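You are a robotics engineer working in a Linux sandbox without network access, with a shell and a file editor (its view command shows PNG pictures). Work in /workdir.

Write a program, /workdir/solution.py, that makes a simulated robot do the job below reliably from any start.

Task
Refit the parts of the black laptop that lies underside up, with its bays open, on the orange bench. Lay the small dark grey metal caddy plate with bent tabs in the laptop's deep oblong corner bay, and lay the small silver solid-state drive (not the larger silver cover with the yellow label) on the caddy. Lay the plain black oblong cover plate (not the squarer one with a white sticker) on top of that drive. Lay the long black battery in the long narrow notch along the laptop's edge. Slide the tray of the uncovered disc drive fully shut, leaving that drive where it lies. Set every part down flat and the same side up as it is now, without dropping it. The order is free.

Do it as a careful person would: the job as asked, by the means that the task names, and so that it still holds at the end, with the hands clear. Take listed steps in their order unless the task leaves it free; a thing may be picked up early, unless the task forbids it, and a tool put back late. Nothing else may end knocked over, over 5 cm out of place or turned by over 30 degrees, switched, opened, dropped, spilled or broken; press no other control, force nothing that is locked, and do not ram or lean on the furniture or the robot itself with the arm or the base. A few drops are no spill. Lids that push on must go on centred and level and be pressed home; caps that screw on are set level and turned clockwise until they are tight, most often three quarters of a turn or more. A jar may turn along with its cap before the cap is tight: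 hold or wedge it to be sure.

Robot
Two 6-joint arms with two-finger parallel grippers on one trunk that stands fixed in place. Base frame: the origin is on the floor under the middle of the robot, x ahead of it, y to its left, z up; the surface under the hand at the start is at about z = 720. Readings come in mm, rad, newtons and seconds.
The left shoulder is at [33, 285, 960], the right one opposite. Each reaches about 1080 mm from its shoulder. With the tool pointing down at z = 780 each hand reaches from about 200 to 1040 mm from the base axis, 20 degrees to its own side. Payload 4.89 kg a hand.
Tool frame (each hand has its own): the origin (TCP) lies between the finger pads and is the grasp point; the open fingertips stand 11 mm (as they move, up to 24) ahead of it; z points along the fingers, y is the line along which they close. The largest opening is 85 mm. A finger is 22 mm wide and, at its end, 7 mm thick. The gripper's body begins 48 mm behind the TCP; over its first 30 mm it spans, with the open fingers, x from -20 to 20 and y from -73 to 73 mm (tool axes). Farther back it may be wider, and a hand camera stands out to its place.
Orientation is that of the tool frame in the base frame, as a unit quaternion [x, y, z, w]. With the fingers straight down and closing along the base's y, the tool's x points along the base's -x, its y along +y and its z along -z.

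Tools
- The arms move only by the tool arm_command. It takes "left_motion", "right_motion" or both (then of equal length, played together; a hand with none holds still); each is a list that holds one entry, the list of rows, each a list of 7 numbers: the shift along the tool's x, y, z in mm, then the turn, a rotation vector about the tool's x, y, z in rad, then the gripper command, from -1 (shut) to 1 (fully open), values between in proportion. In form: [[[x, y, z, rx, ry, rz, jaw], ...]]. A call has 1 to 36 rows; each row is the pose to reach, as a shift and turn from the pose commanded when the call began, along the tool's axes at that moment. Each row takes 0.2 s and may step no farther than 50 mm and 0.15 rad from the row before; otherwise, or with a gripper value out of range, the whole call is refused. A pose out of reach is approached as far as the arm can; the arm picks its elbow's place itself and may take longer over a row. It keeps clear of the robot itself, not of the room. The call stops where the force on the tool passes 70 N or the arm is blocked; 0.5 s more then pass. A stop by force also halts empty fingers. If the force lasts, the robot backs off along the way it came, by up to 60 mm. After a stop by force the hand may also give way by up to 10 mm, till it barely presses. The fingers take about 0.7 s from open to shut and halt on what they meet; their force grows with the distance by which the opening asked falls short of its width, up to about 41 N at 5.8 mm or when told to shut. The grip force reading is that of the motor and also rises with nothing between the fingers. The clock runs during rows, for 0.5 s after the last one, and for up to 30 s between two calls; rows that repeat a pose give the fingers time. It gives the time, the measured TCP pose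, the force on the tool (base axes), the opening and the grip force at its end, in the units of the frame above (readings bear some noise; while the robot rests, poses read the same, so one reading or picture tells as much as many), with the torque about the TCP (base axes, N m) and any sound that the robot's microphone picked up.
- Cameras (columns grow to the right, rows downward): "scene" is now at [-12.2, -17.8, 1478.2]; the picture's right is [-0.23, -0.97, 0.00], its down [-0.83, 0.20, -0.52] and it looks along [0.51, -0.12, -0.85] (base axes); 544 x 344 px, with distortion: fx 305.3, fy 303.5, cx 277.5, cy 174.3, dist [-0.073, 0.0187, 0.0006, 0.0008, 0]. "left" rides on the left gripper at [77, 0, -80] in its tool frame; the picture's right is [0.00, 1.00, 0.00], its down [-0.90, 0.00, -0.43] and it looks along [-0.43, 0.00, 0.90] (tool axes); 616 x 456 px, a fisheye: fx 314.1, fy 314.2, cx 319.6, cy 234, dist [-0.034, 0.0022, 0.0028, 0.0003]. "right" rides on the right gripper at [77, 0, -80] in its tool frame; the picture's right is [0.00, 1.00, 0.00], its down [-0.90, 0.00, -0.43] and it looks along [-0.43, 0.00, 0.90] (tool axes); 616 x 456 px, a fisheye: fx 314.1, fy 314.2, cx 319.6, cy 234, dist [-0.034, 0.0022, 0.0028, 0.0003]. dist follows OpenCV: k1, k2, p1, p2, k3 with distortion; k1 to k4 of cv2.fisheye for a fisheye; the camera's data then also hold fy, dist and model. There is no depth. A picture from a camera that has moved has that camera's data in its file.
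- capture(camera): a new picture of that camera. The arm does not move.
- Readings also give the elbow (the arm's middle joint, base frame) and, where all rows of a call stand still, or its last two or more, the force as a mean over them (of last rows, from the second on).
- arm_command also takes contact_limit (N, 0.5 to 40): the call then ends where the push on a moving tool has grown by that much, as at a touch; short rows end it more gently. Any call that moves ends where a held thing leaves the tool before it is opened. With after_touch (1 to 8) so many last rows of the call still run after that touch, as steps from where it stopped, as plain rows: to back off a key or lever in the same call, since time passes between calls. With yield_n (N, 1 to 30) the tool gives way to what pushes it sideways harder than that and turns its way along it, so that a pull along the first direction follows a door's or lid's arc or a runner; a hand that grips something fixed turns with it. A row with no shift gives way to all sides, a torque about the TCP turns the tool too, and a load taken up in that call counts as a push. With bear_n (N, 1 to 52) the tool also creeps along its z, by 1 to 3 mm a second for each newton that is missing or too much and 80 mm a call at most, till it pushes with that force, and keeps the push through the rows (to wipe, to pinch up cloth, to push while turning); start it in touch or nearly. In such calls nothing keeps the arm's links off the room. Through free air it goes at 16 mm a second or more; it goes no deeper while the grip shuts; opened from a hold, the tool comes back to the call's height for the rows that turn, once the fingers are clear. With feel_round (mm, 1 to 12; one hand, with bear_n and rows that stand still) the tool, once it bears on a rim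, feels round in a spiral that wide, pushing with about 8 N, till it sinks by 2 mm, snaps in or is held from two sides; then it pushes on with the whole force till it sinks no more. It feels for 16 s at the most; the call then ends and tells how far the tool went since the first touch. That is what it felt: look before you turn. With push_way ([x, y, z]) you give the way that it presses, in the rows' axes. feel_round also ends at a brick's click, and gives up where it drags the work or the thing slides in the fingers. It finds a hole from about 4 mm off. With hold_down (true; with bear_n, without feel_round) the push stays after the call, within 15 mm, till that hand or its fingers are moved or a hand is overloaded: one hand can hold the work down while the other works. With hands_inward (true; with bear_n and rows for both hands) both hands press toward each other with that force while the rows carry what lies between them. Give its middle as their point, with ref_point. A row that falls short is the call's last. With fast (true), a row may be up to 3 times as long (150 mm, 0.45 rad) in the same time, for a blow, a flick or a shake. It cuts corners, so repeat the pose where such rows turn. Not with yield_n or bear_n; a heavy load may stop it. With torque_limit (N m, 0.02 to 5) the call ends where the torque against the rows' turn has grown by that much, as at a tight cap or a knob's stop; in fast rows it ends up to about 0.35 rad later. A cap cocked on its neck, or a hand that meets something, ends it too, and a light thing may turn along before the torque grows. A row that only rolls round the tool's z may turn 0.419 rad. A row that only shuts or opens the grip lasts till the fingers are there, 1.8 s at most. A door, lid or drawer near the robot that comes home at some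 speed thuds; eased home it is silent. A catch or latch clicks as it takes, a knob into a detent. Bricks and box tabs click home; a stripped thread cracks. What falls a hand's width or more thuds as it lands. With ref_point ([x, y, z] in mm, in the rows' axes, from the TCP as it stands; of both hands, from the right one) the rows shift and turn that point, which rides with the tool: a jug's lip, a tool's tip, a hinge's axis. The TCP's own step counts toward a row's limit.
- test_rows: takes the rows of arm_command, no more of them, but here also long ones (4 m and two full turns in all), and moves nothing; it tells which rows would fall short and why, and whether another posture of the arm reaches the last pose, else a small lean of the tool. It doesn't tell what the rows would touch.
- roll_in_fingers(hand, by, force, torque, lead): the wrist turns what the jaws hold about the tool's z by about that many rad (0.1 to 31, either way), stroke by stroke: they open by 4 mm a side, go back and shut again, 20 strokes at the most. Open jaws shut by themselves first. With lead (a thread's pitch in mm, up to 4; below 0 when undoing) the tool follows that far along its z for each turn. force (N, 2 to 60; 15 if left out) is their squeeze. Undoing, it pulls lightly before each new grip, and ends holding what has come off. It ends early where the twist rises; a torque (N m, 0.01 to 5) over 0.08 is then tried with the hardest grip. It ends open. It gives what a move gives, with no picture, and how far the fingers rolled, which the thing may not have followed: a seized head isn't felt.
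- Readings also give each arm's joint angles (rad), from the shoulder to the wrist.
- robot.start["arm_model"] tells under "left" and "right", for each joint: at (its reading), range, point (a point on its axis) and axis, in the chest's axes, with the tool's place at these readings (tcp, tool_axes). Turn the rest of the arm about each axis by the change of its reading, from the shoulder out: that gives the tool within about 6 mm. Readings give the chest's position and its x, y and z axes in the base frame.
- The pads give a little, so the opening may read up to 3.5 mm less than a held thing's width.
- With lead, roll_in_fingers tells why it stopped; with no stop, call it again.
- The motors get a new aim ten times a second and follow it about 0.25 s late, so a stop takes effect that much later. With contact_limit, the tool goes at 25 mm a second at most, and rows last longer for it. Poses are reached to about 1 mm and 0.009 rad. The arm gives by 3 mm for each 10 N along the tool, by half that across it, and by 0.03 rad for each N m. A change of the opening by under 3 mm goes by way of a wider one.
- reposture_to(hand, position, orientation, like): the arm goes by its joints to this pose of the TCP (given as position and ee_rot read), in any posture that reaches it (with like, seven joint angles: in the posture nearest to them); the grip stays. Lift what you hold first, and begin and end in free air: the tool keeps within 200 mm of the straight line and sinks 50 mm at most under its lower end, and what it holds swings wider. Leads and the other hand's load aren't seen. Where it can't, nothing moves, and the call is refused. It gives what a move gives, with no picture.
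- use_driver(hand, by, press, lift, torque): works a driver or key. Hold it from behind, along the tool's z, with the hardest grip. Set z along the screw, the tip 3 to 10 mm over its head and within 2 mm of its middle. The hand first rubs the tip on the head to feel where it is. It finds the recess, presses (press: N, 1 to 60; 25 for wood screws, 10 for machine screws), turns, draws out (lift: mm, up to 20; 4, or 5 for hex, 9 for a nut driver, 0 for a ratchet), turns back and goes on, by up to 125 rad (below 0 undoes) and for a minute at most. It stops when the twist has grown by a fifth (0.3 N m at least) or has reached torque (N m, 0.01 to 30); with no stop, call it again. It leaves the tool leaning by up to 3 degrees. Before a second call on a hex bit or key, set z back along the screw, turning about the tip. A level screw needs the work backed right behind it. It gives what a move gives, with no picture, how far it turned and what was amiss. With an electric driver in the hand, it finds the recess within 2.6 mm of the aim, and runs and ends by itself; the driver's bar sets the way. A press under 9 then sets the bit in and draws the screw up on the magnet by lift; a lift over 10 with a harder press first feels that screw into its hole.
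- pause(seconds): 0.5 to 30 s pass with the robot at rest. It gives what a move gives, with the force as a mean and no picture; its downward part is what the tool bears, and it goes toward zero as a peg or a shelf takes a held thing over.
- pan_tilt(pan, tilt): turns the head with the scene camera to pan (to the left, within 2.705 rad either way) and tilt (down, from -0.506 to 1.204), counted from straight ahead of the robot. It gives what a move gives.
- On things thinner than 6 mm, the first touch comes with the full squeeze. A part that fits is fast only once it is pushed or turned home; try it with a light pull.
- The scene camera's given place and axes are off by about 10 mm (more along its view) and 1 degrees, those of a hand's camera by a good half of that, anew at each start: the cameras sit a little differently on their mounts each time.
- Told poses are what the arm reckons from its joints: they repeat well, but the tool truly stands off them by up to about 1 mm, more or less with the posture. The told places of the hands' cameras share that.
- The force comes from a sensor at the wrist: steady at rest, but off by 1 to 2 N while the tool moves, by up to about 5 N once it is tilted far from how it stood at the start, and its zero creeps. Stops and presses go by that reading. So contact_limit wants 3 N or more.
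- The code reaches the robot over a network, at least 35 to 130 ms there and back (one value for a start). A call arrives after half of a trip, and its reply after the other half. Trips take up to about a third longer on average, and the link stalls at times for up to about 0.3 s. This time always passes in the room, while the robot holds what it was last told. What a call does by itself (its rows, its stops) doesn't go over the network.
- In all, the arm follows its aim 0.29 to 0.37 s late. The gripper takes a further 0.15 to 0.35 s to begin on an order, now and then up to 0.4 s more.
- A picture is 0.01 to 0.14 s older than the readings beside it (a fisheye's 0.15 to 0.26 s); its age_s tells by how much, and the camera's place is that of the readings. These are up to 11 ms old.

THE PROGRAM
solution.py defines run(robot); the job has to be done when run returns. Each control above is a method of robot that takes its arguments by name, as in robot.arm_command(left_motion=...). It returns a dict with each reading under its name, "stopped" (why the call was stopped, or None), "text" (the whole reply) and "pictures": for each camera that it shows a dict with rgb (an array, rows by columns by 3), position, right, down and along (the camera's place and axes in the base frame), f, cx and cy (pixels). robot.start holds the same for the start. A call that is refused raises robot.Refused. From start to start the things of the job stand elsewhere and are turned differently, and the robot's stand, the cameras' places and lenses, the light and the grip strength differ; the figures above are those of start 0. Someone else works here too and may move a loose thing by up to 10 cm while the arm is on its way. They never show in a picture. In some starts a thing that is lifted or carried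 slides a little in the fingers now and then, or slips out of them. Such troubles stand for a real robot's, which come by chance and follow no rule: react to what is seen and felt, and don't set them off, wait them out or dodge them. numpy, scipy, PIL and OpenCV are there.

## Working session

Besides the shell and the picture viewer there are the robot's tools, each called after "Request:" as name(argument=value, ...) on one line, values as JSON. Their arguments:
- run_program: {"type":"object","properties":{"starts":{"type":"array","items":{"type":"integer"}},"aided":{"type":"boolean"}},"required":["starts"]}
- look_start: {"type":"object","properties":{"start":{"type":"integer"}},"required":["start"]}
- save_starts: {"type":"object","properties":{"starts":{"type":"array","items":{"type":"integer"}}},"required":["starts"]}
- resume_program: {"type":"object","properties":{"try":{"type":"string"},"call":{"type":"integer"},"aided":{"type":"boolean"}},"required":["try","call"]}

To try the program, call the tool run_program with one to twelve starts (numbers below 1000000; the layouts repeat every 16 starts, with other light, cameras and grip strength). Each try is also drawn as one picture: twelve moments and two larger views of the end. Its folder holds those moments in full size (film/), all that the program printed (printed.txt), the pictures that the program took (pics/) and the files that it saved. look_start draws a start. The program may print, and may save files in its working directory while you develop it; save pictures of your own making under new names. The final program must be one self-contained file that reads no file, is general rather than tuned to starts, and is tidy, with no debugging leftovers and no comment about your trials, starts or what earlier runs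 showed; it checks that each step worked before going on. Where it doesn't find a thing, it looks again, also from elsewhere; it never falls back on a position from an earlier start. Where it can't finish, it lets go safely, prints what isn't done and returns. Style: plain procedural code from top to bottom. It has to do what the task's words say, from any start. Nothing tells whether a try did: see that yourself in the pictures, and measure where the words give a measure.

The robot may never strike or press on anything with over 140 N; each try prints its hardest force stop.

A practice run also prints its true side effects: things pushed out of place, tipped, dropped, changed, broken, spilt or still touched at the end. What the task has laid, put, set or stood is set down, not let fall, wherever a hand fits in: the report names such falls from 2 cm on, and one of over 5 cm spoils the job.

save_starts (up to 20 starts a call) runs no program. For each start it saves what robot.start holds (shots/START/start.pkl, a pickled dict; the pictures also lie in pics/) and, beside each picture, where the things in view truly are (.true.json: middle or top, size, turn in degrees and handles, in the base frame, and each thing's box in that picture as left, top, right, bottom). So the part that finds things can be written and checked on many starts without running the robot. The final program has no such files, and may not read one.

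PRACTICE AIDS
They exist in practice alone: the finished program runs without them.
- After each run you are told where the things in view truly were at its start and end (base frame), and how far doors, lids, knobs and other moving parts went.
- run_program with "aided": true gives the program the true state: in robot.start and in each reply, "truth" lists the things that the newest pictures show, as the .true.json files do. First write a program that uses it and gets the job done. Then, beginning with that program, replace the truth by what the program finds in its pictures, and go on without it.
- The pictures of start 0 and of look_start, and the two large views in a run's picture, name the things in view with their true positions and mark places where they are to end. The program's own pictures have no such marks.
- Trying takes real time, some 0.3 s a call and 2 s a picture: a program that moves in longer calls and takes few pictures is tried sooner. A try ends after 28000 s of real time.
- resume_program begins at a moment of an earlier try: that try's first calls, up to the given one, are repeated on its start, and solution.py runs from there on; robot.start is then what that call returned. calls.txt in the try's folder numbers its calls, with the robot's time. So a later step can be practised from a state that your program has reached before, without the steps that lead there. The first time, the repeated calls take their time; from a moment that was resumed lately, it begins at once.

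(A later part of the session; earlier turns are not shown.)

Request:
run_program(starts=[58,59,60,61,62,63,64,65])

```text
start 58: the program ran to its end; ended at 562 s after 258 calls; force stops 0; side effects: none; picture: runs/016_start58/film.png
truly, at the start (base frame, mm): disk caddy middle [403.0, 255.0, 723.0], turned 141.0 degrees; laptop disk bay top [640.0, -74.0, 739.0], turned -85.0 degrees; solid-state drive middle [948.0, 83.0, 747.0], turned -103.0 degrees; laptop battery middle [355.0, -72.0, 730.0], turned -45.0 degrees; laptop battery bay top [783.0, 56.0, 735.0], turned -85.0 degrees; service cover middle [331.0, -308.0, 721.0], turned 65.0 degrees; disc tray middle [653.0, 189.0, 756.0], slid to 60.0 (shut 0.0, open 95.0); red meter plug middle [601.0, 366.0, 758.0], turned -102.0 degrees; laser sled middle [626.0, 197.0, 760.0], slid to 0.0 (shut 0.0, open 16.0); zero knob middle [654.0, 358.0, 755.0], turned to -0.0 degrees (shut -90.0, open 90.0); drive spindle middle [655.0, 172.0, 760.0], turned to -0.0 degrees (shut 0.0, open 360.0); range dial middle [637.0, 402.0, 756.0], turned to -0.0 degrees (shut 0.0, open 330.0); test lead middle [557.0, 375.0, 730.0]; test lead middle [657.0, 414.0, 748.0]; black meter plug middle [618.0, 446.0, 758.0], turned -102.0 degrees; multimeter middle [673.0, 393.0, 737.0], turned -102.0 degrees
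truly, at the end (base frame, mm): laptop disk bay top [640.0, -74.0, 739.0], turned -85.0 degrees; laptop battery middle [784.0, 56.0, 745.0], turned 95.0 degrees; laptop battery bay top [783.0, 56.0, 735.0], turned -85.0 degrees; service cover middle [639.0, -59.0, 753.0], turned 5.0 degrees; disc tray middle [659.0, 127.0, 756.0], slid to 0.0 (shut 0.0, open 95.0); near memory clip middle [667.0, 12.0, 748.0], turned to 0.0 degrees (shut 0.0, open 4.0); memory module middle [701.0, 20.0, 746.0], turned -85.0 degrees; opened laptop middle [696.0, 31.0, 740.0], turned -85.0 degrees; mains tester middle [672.0, -161.0, 727.0], turned 5.0 degrees; far memory clip middle [736.0, 18.0, 748.0], turned to 0.0 degrees (shut 0.0, open 4.0); black laptop lid middle [695.0, 31.0, 723.0], turned to -0.0 degrees (shut 0.0, open 125.0); flat screwdriver middle [715.0, -171.0, 729.0], turned 11.0 degrees; disc drive middle [661.0, 108.0, 758.0], turned -85.0 degrees; drive spindle middle [660.0, 110.0, 760.0], turned to 0.0 degrees (shut 0.0, open 360.0); hair dryer cord middle [543.0, -203.0, 726.0]; laser sled middle [632.0, 136.0, 760.0], slid to 0.0 (shut 0.0, open 16.0)
truly, parts that move: disc tray slides from 0 (shut) to 95 (open) mm: 60 at the start, -0 to 60 on the way, 0 at the end; laser sled slides from 0 (shut) to 16 (open) mm: 0 at the start, 0 to 0 on the way, 0 at the end; zero knob turns from -90 (shut) to 90 (open) degrees: -0 at the start, -0 to -0 on the way, -0 at the end; drive spindle turns from 0 (shut) to 360 (open) degrees: -0 at the start, -0 to -0 on the way, 0 at the end; range dial turns from 0 (shut) to 330 (open) degrees: -0 at the start, -0 to -0 on the way, -0 at the end; clear case lid turns from 0 (shut) to 180 (open) degrees: 180 at the start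, 180 to 180 on the way, 180 at the end; tweezer arm turns from 0 (shut) to 3 (open) degrees: -0 at the start, -0 to -0 on the way, -0 at the end; near memory clip turns from 0 (shut) to 4 (open) degrees: 0 at the start, 0 to 0 on the way, 0 at the end
All parts are in place and the tray is shut.

start 59: the program ran to its end; ended at 511 s after 260 calls; force stops 0; side effects: none; picture: runs/016_start59/film.png
truly, at the start (base frame, mm): disk caddy middle [351.0, 143.0, 723.0], turned -55.0 degrees; laptop disk bay top [640.0, -124.0, 739.0], turned -85.0 degrees; solid-state drive middle [948.0, 33.0, 747.0], turned -103.0 degrees; laptop battery middle [399.0, -166.0, 730.0], turned -129.0 degrees; laptop battery bay top [783.0, 6.0, 735.0], turned -85.0 degrees; service cover middle [381.0, -306.0, 721.0], turned 86.0 degrees; disc tray middle [653.0, 139.0, 756.0], slid to 60.0 (shut 0.0, open 95.0); driver bit middle [590.0, -362.0, 747.0], turned -87.0 degrees; screw case middle [635.0, -369.0, 750.0], turned -91.0 degrees; prying pick middle [679.0, -356.0, 745.0], turned -91.0 degrees; flat screwdriver middle [715.0, -221.0, 729.0], turned 11.0 degrees; clear case lid middle [633.0, -450.0, 756.0], turned to 180.0 degrees (shut 0.0, open 180.0); hair dryer cord middle [543.0, -253.0, 726.0]; mains tester middle [672.0, -211.0, 727.0], turned 5.0 degrees; rosin lump middle [642.0, -443.0, 744.0], turned -90.0 degrees; laser sled middle [626.0, 147.0, 760.0], slid to 0.0 (shut 0.0, open 16.0)
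truly, at the end (base frame, mm): laptop disk bay top [640.0, -124.0, 739.0], turned -85.0 degrees; laptop battery middle [785.0, 7.0, 745.0], turned 95.0 degrees; laptop battery bay top [783.0, 6.0, 735.0], turned -85.0 degrees; service cover middle [638.0, -108.0, 753.0], turned 5.0 degrees; disc tray middle [658.0, 78.0, 756.0], slid to 0.0 (shut 0.0, open 95.0); near memory clip middle [667.0, -38.0, 748.0], turned to 0.0 degrees (shut 0.0, open 4.0); memory module middle [701.0, -30.0, 746.0], turned -85.0 degrees; opened laptop middle [696.0, -19.0, 740.0], turned -85.0 degrees; mains tester middle [672.0, -211.0, 727.0], turned 5.0 degrees; far memory clip middle [736.0, -32.0, 748.0], turned to 0.0 degrees (shut 0.0, open 4.0); black laptop lid middle [695.0, -19.0, 723.0], turned to -0.0 degrees (shut 0.0, open 125.0); flat screwdriver middle [715.0, -221.0, 729.0], turned 11.0 degrees; disc drive middle [660.0, 58.0, 758.0], turned -85.0 degrees; drive spindle middle [660.0, 60.0, 760.0], turned to -0.0 degrees (shut 0.0, open 360.0); hair dryer cord middle [543.0, -253.0, 726.0]; laser sled middle [632.0, 86.0, 760.0], slid to 0.0 (shut 0.0, open 16.0)
truly, parts that move: disc tray slides from 0 (shut) to 95 (open) mm: 60 at the start, 0 to 60 on the way, 0 at the end; clear case lid turns from 0 (shut) to 180 (open) degrees: 180 at the start, 180 to 180 on the way, 180 at the end; laser sled slides from 0 (shut) to 16 (open) mm: 0 at the start, 0 to 0 on the way, 0 at the end; drive spindle turns from 0 (shut) to 360 (open) degrees: -0 at the start, -0 to -0 on the way, -0 at the end; zero knob turns from -90 (shut) to 90 (open) degrees: -0 at the start, -0 to -0 on the way, -0 at the end; range dial turns from 0 (shut) to 330 (open) degrees: -0 at the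 start, -0 to -0 on the way, -0 at the end; tweezer arm turns from 0 (shut) to 3 (open) degrees: -0 at the start, -0 to -0 on the way, -0 at the end; near memory clip turns from 0 (shut) to 4 (open) degrees: 0 at the start, 0 to 0 on the way, 0 at the end
All parts are in place and the tray is shut.

start 60: the program ran to its end; ended at 537 s after 251 calls; force stops 0; side effects: none; picture: runs/016_start60/film.png
truly, at the start (base frame, mm): disk caddy middle [441.0, 214.0, 723.0], turned 11.0 degrees; laptop disk bay top [690.0, -24.0, 739.0], turned -85.0 degrees; solid-state drive middle [998.0, 133.0, 747.0], turned -103.0 degrees; laptop battery middle [452.0, 13.0, 730.0], turned -50.0 degrees; laptop battery bay top [833.0, 106.0, 735.0], turned -85.0 degrees; service cover middle [355.0, -281.0, 721.0], turned 112.0 degrees; disc tray middle [703.0, 239.0, 756.0], slid to 60.0 (shut 0.0, open 95.0); red meter plug middle [651.0, 416.0, 758.0], turned -102.0 degrees; laser sled middle [676.0, 247.0, 760.0], slid to 0.0 (shut 0.0, open 16.0); zero knob middle [704.0, 408.0, 755.0], turned to -0.0 degrees (shut -90.0, open 90.0); test lead middle [607.0, 425.0, 730.0]; range dial middle [687.0, 452.0, 756.0], turned to -0.0 degrees (shut 0.0, open 330.0); drive spindle middle [705.0, 222.0, 760.0], turned to -0.0 degrees (shut 0.0, open 360.0); black meter plug middle [668.0, 496.0, 758.0], turned -102.0 degrees; network plug middle [603.0, 456.0, 724.0], turned -137.0 degrees; test lead middle [707.0, 464.0, 748.0]
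truly, at the end (base frame, mm): disk caddy middle [689.0, -24.0, 742.0], turned 6.0 degrees; laptop disk bay top [690.0, -24.0, 739.0], turned -85.0 degrees; laptop battery middle [834.0, 106.0, 745.0], turned 95.0 degrees; laptop battery bay top [833.0, 106.0, 735.0], turned -85.0 degrees; service cover middle [689.0, -8.0, 753.0], turned 5.0 degrees; disc tray middle [709.0, 178.0, 756.0], slid to 0.0 (shut 0.0, open 95.0); near memory clip middle [717.0, 62.0, 748.0], turned to 0.0 degrees (shut 0.0, open 4.0); memory module middle [751.0, 70.0, 746.0], turned -85.0 degrees; opened laptop middle [746.0, 81.0, 740.0], turned -85.0 degrees; mains tester middle [723.0, -111.0, 727.0], turned 5.0 degrees; far memory clip middle [786.0, 68.0, 748.0], turned to 0.0 degrees (shut 0.0, open 4.0); black laptop lid middle [745.0, 81.0, 723.0], turned to -0.0 degrees (shut 0.0, open 125.0); flat screwdriver middle [765.0, -121.0, 729.0], turned 11.0 degrees; disc drive middle [710.0, 158.0, 758.0], turned -85.0 degrees; drive spindle middle [710.0, 160.0, 760.0], turned to 0.0 degrees (shut 0.0, open 360.0); hair dryer cord middle [593.0, -153.0, 726.0]
truly, parts that move: disc tray slides from 0 (shut) to 95 (open) mm: 60 at the start, 0 to 60 on the way, 0 at the end; laser sled slides from 0 (shut) to 16 (open) mm: 0 at the start, 0 to 0 on the way, 0 at the end; zero knob turns from -90 (shut) to 90 (open) degrees: -0 at the start, -0 to -0 on the way, -0 at the end; range dial turns from 0 (shut) to 330 (open) degrees: -0 at the start, -0 to -0 on the way, -0 at the end; drive spindle turns from 0 (shut) to 360 (open) degrees: -0 at the start, -0 to -0 on the way, 0 at the end; clear case lid turns from 0 (shut) to 180 (open) degrees: 180 at the start, 180 to 180 on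 the way, 180 at the end; tweezer arm turns from 0 (shut) to 3 (open) degrees: -0 at the start, -0 to -0 on the way, -0 at the end; silver laptop lid turns from 0 (shut) to 130 (open) degrees: -0 at the start, -0 to -0 on the way, -0 at the end
All parts are in place and the tray is shut.

start 61: the program ran to its end; ended at 521 s after 253 calls; force stops 0; side effects: none; picture: runs/016_start61/film.png
truly, at the start (base frame, mm): disk caddy middle [346.0, 213.0, 723.0], turned 70.0 degrees; laptop disk bay top [690.0, -24.0, 739.0], turned -85.0 degrees; solid-state drive middle [998.0, 133.0, 747.0], turned -103.0 degrees; laptop battery middle [457.0, -101.0, 730.0], turned -40.0 degrees; laptop battery bay top [833.0, 106.0, 735.0], turned -85.0 degrees; service cover middle [350.0, -269.0, 721.0], turned -21.0 degrees; disc tray middle [703.0, 239.0, 756.0], slid to 60.0 (shut 0.0, open 95.0); range dial middle [687.0, 452.0, 756.0], turned to -0.0 degrees (shut 0.0, open 330.0); red meter plug middle [651.0, 416.0, 758.0], turned -102.0 degrees; black meter plug middle [668.0, 496.0, 758.0], turned -102.0 degrees; hair dryer cord middle [593.0, -153.0, 726.0]; zero knob middle [704.0, 408.0, 755.0], turned to -0.0 degrees (shut -90.0, open 90.0); test lead middle [707.0, 464.0, 748.0]; driver bit middle [640.0, -262.0, 747.0], turned -87.0 degrees; multimeter middle [723.0, 443.0, 737.0], turned -102.0 degrees; test lead middle [607.0, 425.0, 730.0]
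truly, at the end (base frame, mm): laptop disk bay top [690.0, -24.0, 739.0], turned -85.0 degrees; laptop battery middle [835.0, 106.0, 745.0], turned 95.0 degrees; laptop battery bay top [833.0, 106.0, 735.0], turned -85.0 degrees; service cover middle [688.0, -8.0, 753.0], turned 5.0 degrees; disc tray middle [709.0, 179.0, 756.0], slid to 0.0 (shut 0.0, open 95.0); near memory clip middle [717.0, 62.0, 748.0], turned to 0.0 degrees (shut 0.0, open 4.0); memory module middle [751.0, 70.0, 746.0], turned -85.0 degrees; opened laptop middle [746.0, 81.0, 740.0], turned -85.0 degrees; mains tester middle [723.0, -111.0, 727.0], turned 5.0 degrees; far memory clip middle [786.0, 68.0, 748.0], turned to 0.0 degrees (shut 0.0, open 4.0); black laptop lid middle [745.0, 81.0, 723.0], turned to -0.0 degrees (shut 0.0, open 125.0); flat screwdriver middle [765.0, -121.0, 729.0], turned 11.0 degrees; disc drive middle [710.0, 160.0, 758.0], turned -85.0 degrees; drive spindle middle [710.0, 162.0, 760.0], turned to -0.0 degrees (shut 0.0, open 360.0); hair dryer cord middle [593.0, -153.0, 726.0]; laser sled middle [682.0, 187.0, 760.0], slid to 0.0 (shut 0.0, open 16.0)
truly, parts that move: disc tray slides from 0 (shut) to 95 (open) mm: 60 at the start, 0 to 60 on the way, 0 at the end; range dial turns from 0 (shut) to 330 (open) degrees: -0 at the start, -0 to -0 on the way, -0 at the end; zero knob turns from -90 (shut) to 90 (open) degrees: -0 at the start, -0 to -0 on the way, -0 at the end; clear case lid turns from 0 (shut) to 180 (open) degrees: 180 at the start, 180 to 180 on the way, 180 at the end; tweezer arm turns from 0 (shut) to 3 (open) degrees: -0 at the start, -0 to -0 on the way, -0 at the end; laser sled slides from 0 (shut) to 16 (open) mm: 0 at the start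, 0 to 0 on the way, 0 at the end; silver laptop lid turns from 0 (shut) to 130 (open) degrees: -0 at the start, -0 to -0 on the way, -0 at the end; near memory clip turns from 0 (shut) to 4 (open) degrees: 0 at the start, 0 to 0 on the way, 0 at the end
All parts are in place and the tray is shut.

start 62: the program ran to its end; ended at 526 s after 248 calls; force stops 0; side effects: none; picture: runs/016_start62/film.png
truly, at the start (base frame, mm): disk caddy middle [335.0, 131.0, 723.0], turned 20.0 degrees; laptop disk bay top [640.0, -74.0, 739.0], turned -85.0 degrees; solid-state drive middle [948.0, 83.0, 747.0], turned -103.0 degrees; laptop battery middle [453.0, -89.0, 730.0], turned -95.0 degrees; laptop battery bay top [783.0, 56.0, 735.0], turned -85.0 degrees; service cover middle [297.0, -296.0, 721.0], turned 178.0 degrees; disc tray middle [653.0, 189.0, 756.0], slid to 60.0 (shut 0.0, open 95.0); driver bit middle [590.0, -312.0, 747.0], turned -87.0 degrees; screw case middle [635.0, -319.0, 750.0], turned -91.0 degrees; prying pick middle [679.0, -306.0, 745.0], turned -91.0 degrees; hair dryer cord middle [543.0, -203.0, 726.0]; clear case lid middle [633.0, -400.0, 756.0], turned to 180.0 degrees (shut 0.0, open 180.0); laser sled middle [626.0, 197.0, 760.0], slid to 0.0 (shut 0.0, open 16.0); rosin lump middle [642.0, -393.0, 744.0], turned -90.0 degrees; flat screwdriver middle [715.0, -171.0, 729.0], turned 11.0 degrees; drive spindle middle [655.0, 172.0, 760.0], turned to -0.0 degrees (shut 0.0, open 360.0)
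truly, at the end (base frame, mm): laptop disk bay top [640.0, -74.0, 739.0], turned -85.0 degrees; laptop battery middle [785.0, 56.0, 745.0], turned 95.0 degrees; laptop battery bay top [783.0, 56.0, 735.0], turned -85.0 degrees; service cover middle [638.0, -59.0, 753.0], turned -175.0 degrees; disc tray middle [659.0, 129.0, 756.0], slid to 0.0 (shut 0.0, open 95.0); near memory clip middle [667.0, 12.0, 748.0], turned to 0.0 degrees (shut 0.0, open 4.0); memory module middle [701.0, 20.0, 746.0], turned -85.0 degrees; opened laptop middle [696.0, 31.0, 740.0], turned -85.0 degrees; far memory clip middle [736.0, 18.0, 748.0], turned to 0.0 degrees (shut 0.0, open 4.0); mains tester middle [672.0, -161.0, 727.0], turned 5.0 degrees; black laptop lid middle [695.0, 31.0, 723.0], turned to -0.0 degrees (shut 0.0, open 125.0); flat screwdriver middle [715.0, -171.0, 729.0], turned 11.0 degrees; disc drive middle [660.0, 109.0, 758.0], turned -85.0 degrees; drive spindle middle [660.0, 111.0, 760.0], turned to 0.0 degrees (shut 0.0, open 360.0); hair dryer cord middle [543.0, -203.0, 726.0]; laser sled middle [632.0, 137.0, 760.0], slid to 0.0 (shut 0.0, open 16.0)
truly, parts that move: disc tray slides from 0 (shut) to 95 (open) mm: 60 at the start, -0 to 60 on the way, 0 at the end; clear case lid turns from 0 (shut) to 180 (open) degrees: 180 at the start, 180 to 180 on the way, 180 at the end; laser sled slides from 0 (shut) to 16 (open) mm: 0 at the start, 0 to 0 on the way, 0 at the end; drive spindle turns from 0 (shut) to 360 (open) degrees: -0 at the start, -0 to -0 on the way, 0 at the end; zero knob turns from -90 (shut) to 90 (open) degrees: -0 at the start, -0 to -0 on the way, -0 at the end; range dial turns from 0 (shut) to 330 (open) degrees: -0 at the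 start, -0 to -0 on the way, -0 at the end; tweezer arm turns from 0 (shut) to 3 (open) degrees: -0 at the start, -0 to -0 on the way, -0 at the end; near memory clip turns from 0 (shut) to 4 (open) degrees: 0 at the start, 0 to 0 on the way, 0 at the end
All parts are in place and the tray is shut.

start 63: the program ran to its end; ended at 533 s after 261 calls; force stops 0; side effects: none; picture: runs/016_start63/film.png
truly, at the start (base frame, mm): disk caddy middle [268.0, 274.0, 720.0], turned -177.0 degrees; laptop disk bay top [640.0, -74.0, 739.0], turned -85.0 degrees; solid-state drive middle [948.0, 83.0, 747.0], turned -103.0 degrees; laptop battery middle [454.0, -20.0, 730.0], turned -85.0 degrees; laptop battery bay top [783.0, 56.0, 735.0], turned -85.0 degrees; service cover middle [375.0, -284.0, 721.0], turned -121.0 degrees; disc tray middle [653.0, 189.0, 756.0], slid to 60.0 (shut 0.0, open 95.0); laser sled middle [626.0, 197.0, 760.0], slid to 0.0 (shut 0.0, open 16.0); drive spindle middle [655.0, 172.0, 760.0], turned to -0.0 degrees (shut 0.0, open 360.0); red meter plug middle [601.0, 366.0, 758.0], turned -102.0 degrees; zero knob middle [654.0, 358.0, 755.0], turned to -0.0 degrees (shut -90.0, open 90.0); hair dryer cord middle [543.0, -203.0, 726.0]; disc drive middle [660.0, 110.0, 758.0], turned -85.0 degrees; mains tester middle [672.0, -161.0, 727.0], turned 5.0 degrees; range dial middle [637.0, 402.0, 756.0], turned to -0.0 degrees (shut 0.0, open 330.0); flat screwdriver middle [715.0, -171.0, 729.0], turned 11.0 degrees
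truly, at the end (base frame, mm): laptop disk bay top [640.0, -74.0, 739.0], turned -85.0 degrees; laptop battery middle [784.0, 56.0, 745.0], turned 95.0 degrees; laptop battery bay top [783.0, 56.0, 735.0], turned -85.0 degrees; service cover middle [638.0, -58.0, 753.0], turned -175.0 degrees; disc tray middle [659.0, 128.0, 756.0], slid to 0.0 (shut 0.0, open 95.0); near memory clip middle [667.0, 12.0, 748.0], turned to 0.0 degrees (shut 0.0, open 4.0); memory module middle [701.0, 20.0, 746.0], turned -85.0 degrees; opened laptop middle [696.0, 31.0, 740.0], turned -85.0 degrees; mains tester middle [672.0, -161.0, 727.0], turned 5.0 degrees; far memory clip middle [736.0, 18.0, 748.0], turned to 0.0 degrees (shut 0.0, open 4.0); black laptop lid middle [695.0, 31.0, 723.0], turned to -0.0 degrees (shut 0.0, open 125.0); flat screwdriver middle [715.0, -171.0, 729.0], turned 11.0 degrees; disc drive middle [660.0, 108.0, 758.0], turned -85.0 degrees; drive spindle middle [660.0, 110.0, 760.0], turned to -0.0 degrees (shut 0.0, open 360.0); hair dryer cord middle [543.0, -203.0, 726.0]; laser sled middle [632.0, 136.0, 760.0], slid to 0.0 (shut 0.0, open 16.0)
truly, parts that move: disc tray slides from 0 (shut) to 95 (open) mm: 60 at the start, 0 to 60 on the way, 0 at the end; laser sled slides from 0 (shut) to 16 (open) mm: 0 at the start, 0 to 0 on the way, 0 at the end; drive spindle turns from 0 (shut) to 360 (open) degrees: -0 at the start, -0 to -0 on the way, -0 at the end; zero knob turns from -90 (shut) to 90 (open) degrees: -0 at the start, -0 to -0 on the way, -0 at the end; range dial turns from 0 (shut) to 330 (open) degrees: -0 at the start, -0 to -0 on the way, -0 at the end; clear case lid turns from 0 (shut) to 180 (open) degrees: 180 at the start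, 180 to 180 on the way, 180 at the end; tweezer arm turns from 0 (shut) to 3 (open) degrees: -0 at the start, -0 to -0 on the way, -0 at the end; near memory clip turns from 0 (shut) to 4 (open) degrees: 0 at the start, 0 to 0 on the way, 0 at the end
All parts are in place and the tray is shut.

start 64: the program ran to its end; ended at 519 s after 247 calls; force stops 0; side effects: none; picture: runs/016_start64/film.png
truly, at the start (base frame, mm): disk caddy middle [266.0, 9.0, 720.0], turned 3.0 degrees; laptop disk bay top [640.0, -74.0, 739.0], turned -85.0 degrees; solid-state drive middle [948.0, 83.0, 747.0], turned -103.0 degrees; laptop battery middle [416.0, -76.0, 730.0], turned 98.0 degrees; laptop battery bay top [783.0, 56.0, 735.0], turned -85.0 degrees; service cover middle [344.0, -287.0, 721.0], turned 160.0 degrees; disc tray middle [653.0, 189.0, 756.0], slid to 60.0 (shut 0.0, open 95.0); prying pick middle [679.0, -306.0, 745.0], turned -91.0 degrees; screw case middle [635.0, -319.0, 750.0], turned -91.0 degrees; clear case lid middle [633.0, -400.0, 756.0], turned to 180.0 degrees (shut 0.0, open 180.0); tweezer arm middle [686.0, -414.0, 745.0], turned to -0.0 degrees (shut 0.0, open 3.0); solder coil middle [671.0, -417.0, 746.0], turned -90.0 degrees; tweezers middle [693.0, -413.0, 741.0], turned 12.0 degrees; rosin lump middle [642.0, -393.0, 744.0], turned -90.0 degrees; silver laptop lid middle [677.0, -411.0, 738.0], turned to -0.0 degrees (shut 0.0, open 130.0); usb plug middle [808.0, -422.0, 745.0], turned -123.0 degrees
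truly, at the end (base frame, mm): laptop disk bay top [640.0, -74.0, 739.0], turned -85.0 degrees; laptop battery middle [785.0, 56.0, 745.0], turned 95.0 degrees; laptop battery bay top [783.0, 56.0, 735.0], turned -85.0 degrees; service cover middle [638.0, -59.0, 753.0], turned -175.0 degrees; disc tray middle [659.0, 128.0, 756.0], slid to 0.0 (shut 0.0, open 95.0); near memory clip middle [667.0, 12.0, 748.0], turned to 0.0 degrees (shut 0.0, open 4.0); memory module middle [701.0, 20.0, 746.0], turned -85.0 degrees; opened laptop middle [696.0, 31.0, 740.0], turned -85.0 degrees; mains tester middle [672.0, -161.0, 727.0], turned 5.0 degrees; far memory clip middle [736.0, 18.0, 748.0], turned to 0.0 degrees (shut 0.0, open 4.0); black laptop lid middle [695.0, 31.0, 723.0], turned to -0.0 degrees (shut 0.0, open 125.0); flat screwdriver middle [715.0, -171.0, 729.0], turned 11.0 degrees; disc drive middle [661.0, 108.0, 758.0], turned -85.0 degrees; drive spindle middle [660.0, 110.0, 760.0], turned to -0.0 degrees (shut 0.0, open 360.0); hair dryer cord middle [543.0, -203.0, 726.0]; laser sled middle [632.0, 136.0, 760.0], slid to 0.0 (shut 0.0, open 16.0)
truly, parts that move: disc tray slides from 0 (shut) to 95 (open) mm: 60 at the start, 0 to 60 on the way, 0 at the end; clear case lid turns from 0 (shut) to 180 (open) degrees: 180 at the start, 180 to 180 on the way, 180 at the end; tweezer arm turns from 0 (shut) to 3 (open) degrees: -0 at the start, -0 to -0 on the way, -0 at the end; silver laptop lid turns from 0 (shut) to 130 (open) degrees: -0 at the start, -0 to -0 on the way, -0 at the end; laser sled slides from 0 (shut) to 16 (open) mm: 0 at the start, 0 to 0 on the way, 0 at the end; drive spindle turns from 0 (shut) to 360 (open) degrees: -0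 at the start, -0 to -0 on the way, -0 at the end; zero knob turns from -90 (shut) to 90 (open) degrees: -0 at the start, -0 to -0 on the way, -0 at the end; range dial turns from 0 (shut) to 330 (open) degrees: -0 at the start, -0 to -0 on the way, -0 at the end
All parts are in place and the tray is shut.

start 65: the program ran to its end; ended at 557 s after 257 calls; force stops 0; side effects: none; picture: runs/016_start65/film.png
truly, at the start (base frame, mm): disk caddy middle [274.0, 15.0, 723.0], turned -127.0 degrees; laptop disk bay top [590.0, -124.0, 739.0], turned -85.0 degrees; solid-state drive middle [898.0, 33.0, 747.0], turned -103.0 degrees; laptop battery middle [380.0, -63.0, 730.0], turned -90.0 degrees; laptop battery bay top [733.0, 6.0, 735.0], turned -85.0 degrees; service cover middle [375.0, -348.0, 721.0], turned -60.0 degrees; disc tray middle [603.0, 139.0, 756.0], slid to 60.0 (shut 0.0, open 95.0); flat screwdriver middle [665.0, -221.0, 729.0], turned 11.0 degrees; mains tester middle [622.0, -211.0, 727.0], turned 5.0 degrees; hair dryer cord middle [493.0, -253.0, 726.0]; driver bit middle [540.0, -362.0, 747.0], turned -87.0 degrees; screw case middle [585.0, -369.0, 750.0], turned -91.0 degrees; prying pick middle [629.0, -356.0, 745.0], turned -91.0 degrees; near memory clip middle [617.0, -38.0, 748.0], turned to 0.0 degrees (shut 0.0, open 4.0); clear case lid middle [583.0, -450.0, 756.0], turned to 180.0 degrees (shut 0.0, open 180.0); rosin lump middle [592.0, -443.0, 744.0], turned -90.0 degrees
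truly, at the end (base frame, mm): laptop disk bay top [590.0, -124.0, 739.0], turned -85.0 degrees; laptop battery middle [734.0, 6.0, 745.0], turned 95.0 degrees; laptop battery bay top [733.0, 6.0, 735.0], turned -85.0 degrees; service cover middle [588.0, -109.0, 753.0], turned 5.0 degrees; disc tray middle [608.0, 78.0, 756.0], slid to 0.0 (shut 0.0, open 95.0); near memory clip middle [617.0, -38.0, 748.0], turned to 0.0 degrees (shut 0.0, open 4.0); memory module middle [651.0, -30.0, 746.0], turned -85.0 degrees; opened laptop middle [646.0, -19.0, 740.0], turned -85.0 degrees; far memory clip middle [686.0, -32.0, 748.0], turned to 0.0 degrees (shut 0.0, open 4.0); mains tester middle [622.0, -211.0, 727.0], turned 5.0 degrees; black laptop lid middle [645.0, -19.0, 723.0], turned to -0.0 degrees (shut 0.0, open 125.0); flat screwdriver middle [665.0, -221.0, 729.0], turned 11.0 degrees; disc drive middle [610.0, 59.0, 758.0], turned -85.0 degrees; drive spindle middle [610.0, 61.0, 760.0], turned to -0.0 degrees (shut 0.0, open 360.0); hair dryer cord middle [493.0, -253.0, 726.0]; laser sled middle [582.0, 86.0, 760.0], slid to 0.0 (shut 0.0, open 16.0)
truly, parts that move: disc tray slides from 0 (shut) to 95 (open) mm: 60 at the start, -0 to 60 on the way, 0 at the end; near memory clip turns from 0 (shut) to 4 (open) degrees: 0 at the start, 0 to 0 on the way, 0 at the end; clear case lid turns from 0 (shut) to 180 (open) degrees: 180 at the start, 180 to 180 on the way, 180 at the end; laser sled slides from 0 (shut) to 16 (open) mm: 0 at the start, 0 to 0 on the way, 0 at the end; drive spindle turns from 0 (shut) to 360 (open) degrees: -0 at the start, -0 to -0 on the way, -0 at the end; zero knob turns from -90 (shut) to 90 (open) degrees: -0 at the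 start, -0 to -0 on the way, -0 at the end; range dial turns from 0 (shut) to 330 (open) degrees: -0 at the start, -0 to -0 on the way, -0 at the end; tweezer arm turns from 0 (shut) to 3 (open) degrees: -0 at the start, -0 to -0 on the way, -0 at the end
All parts are in place and the tray is shut.
```

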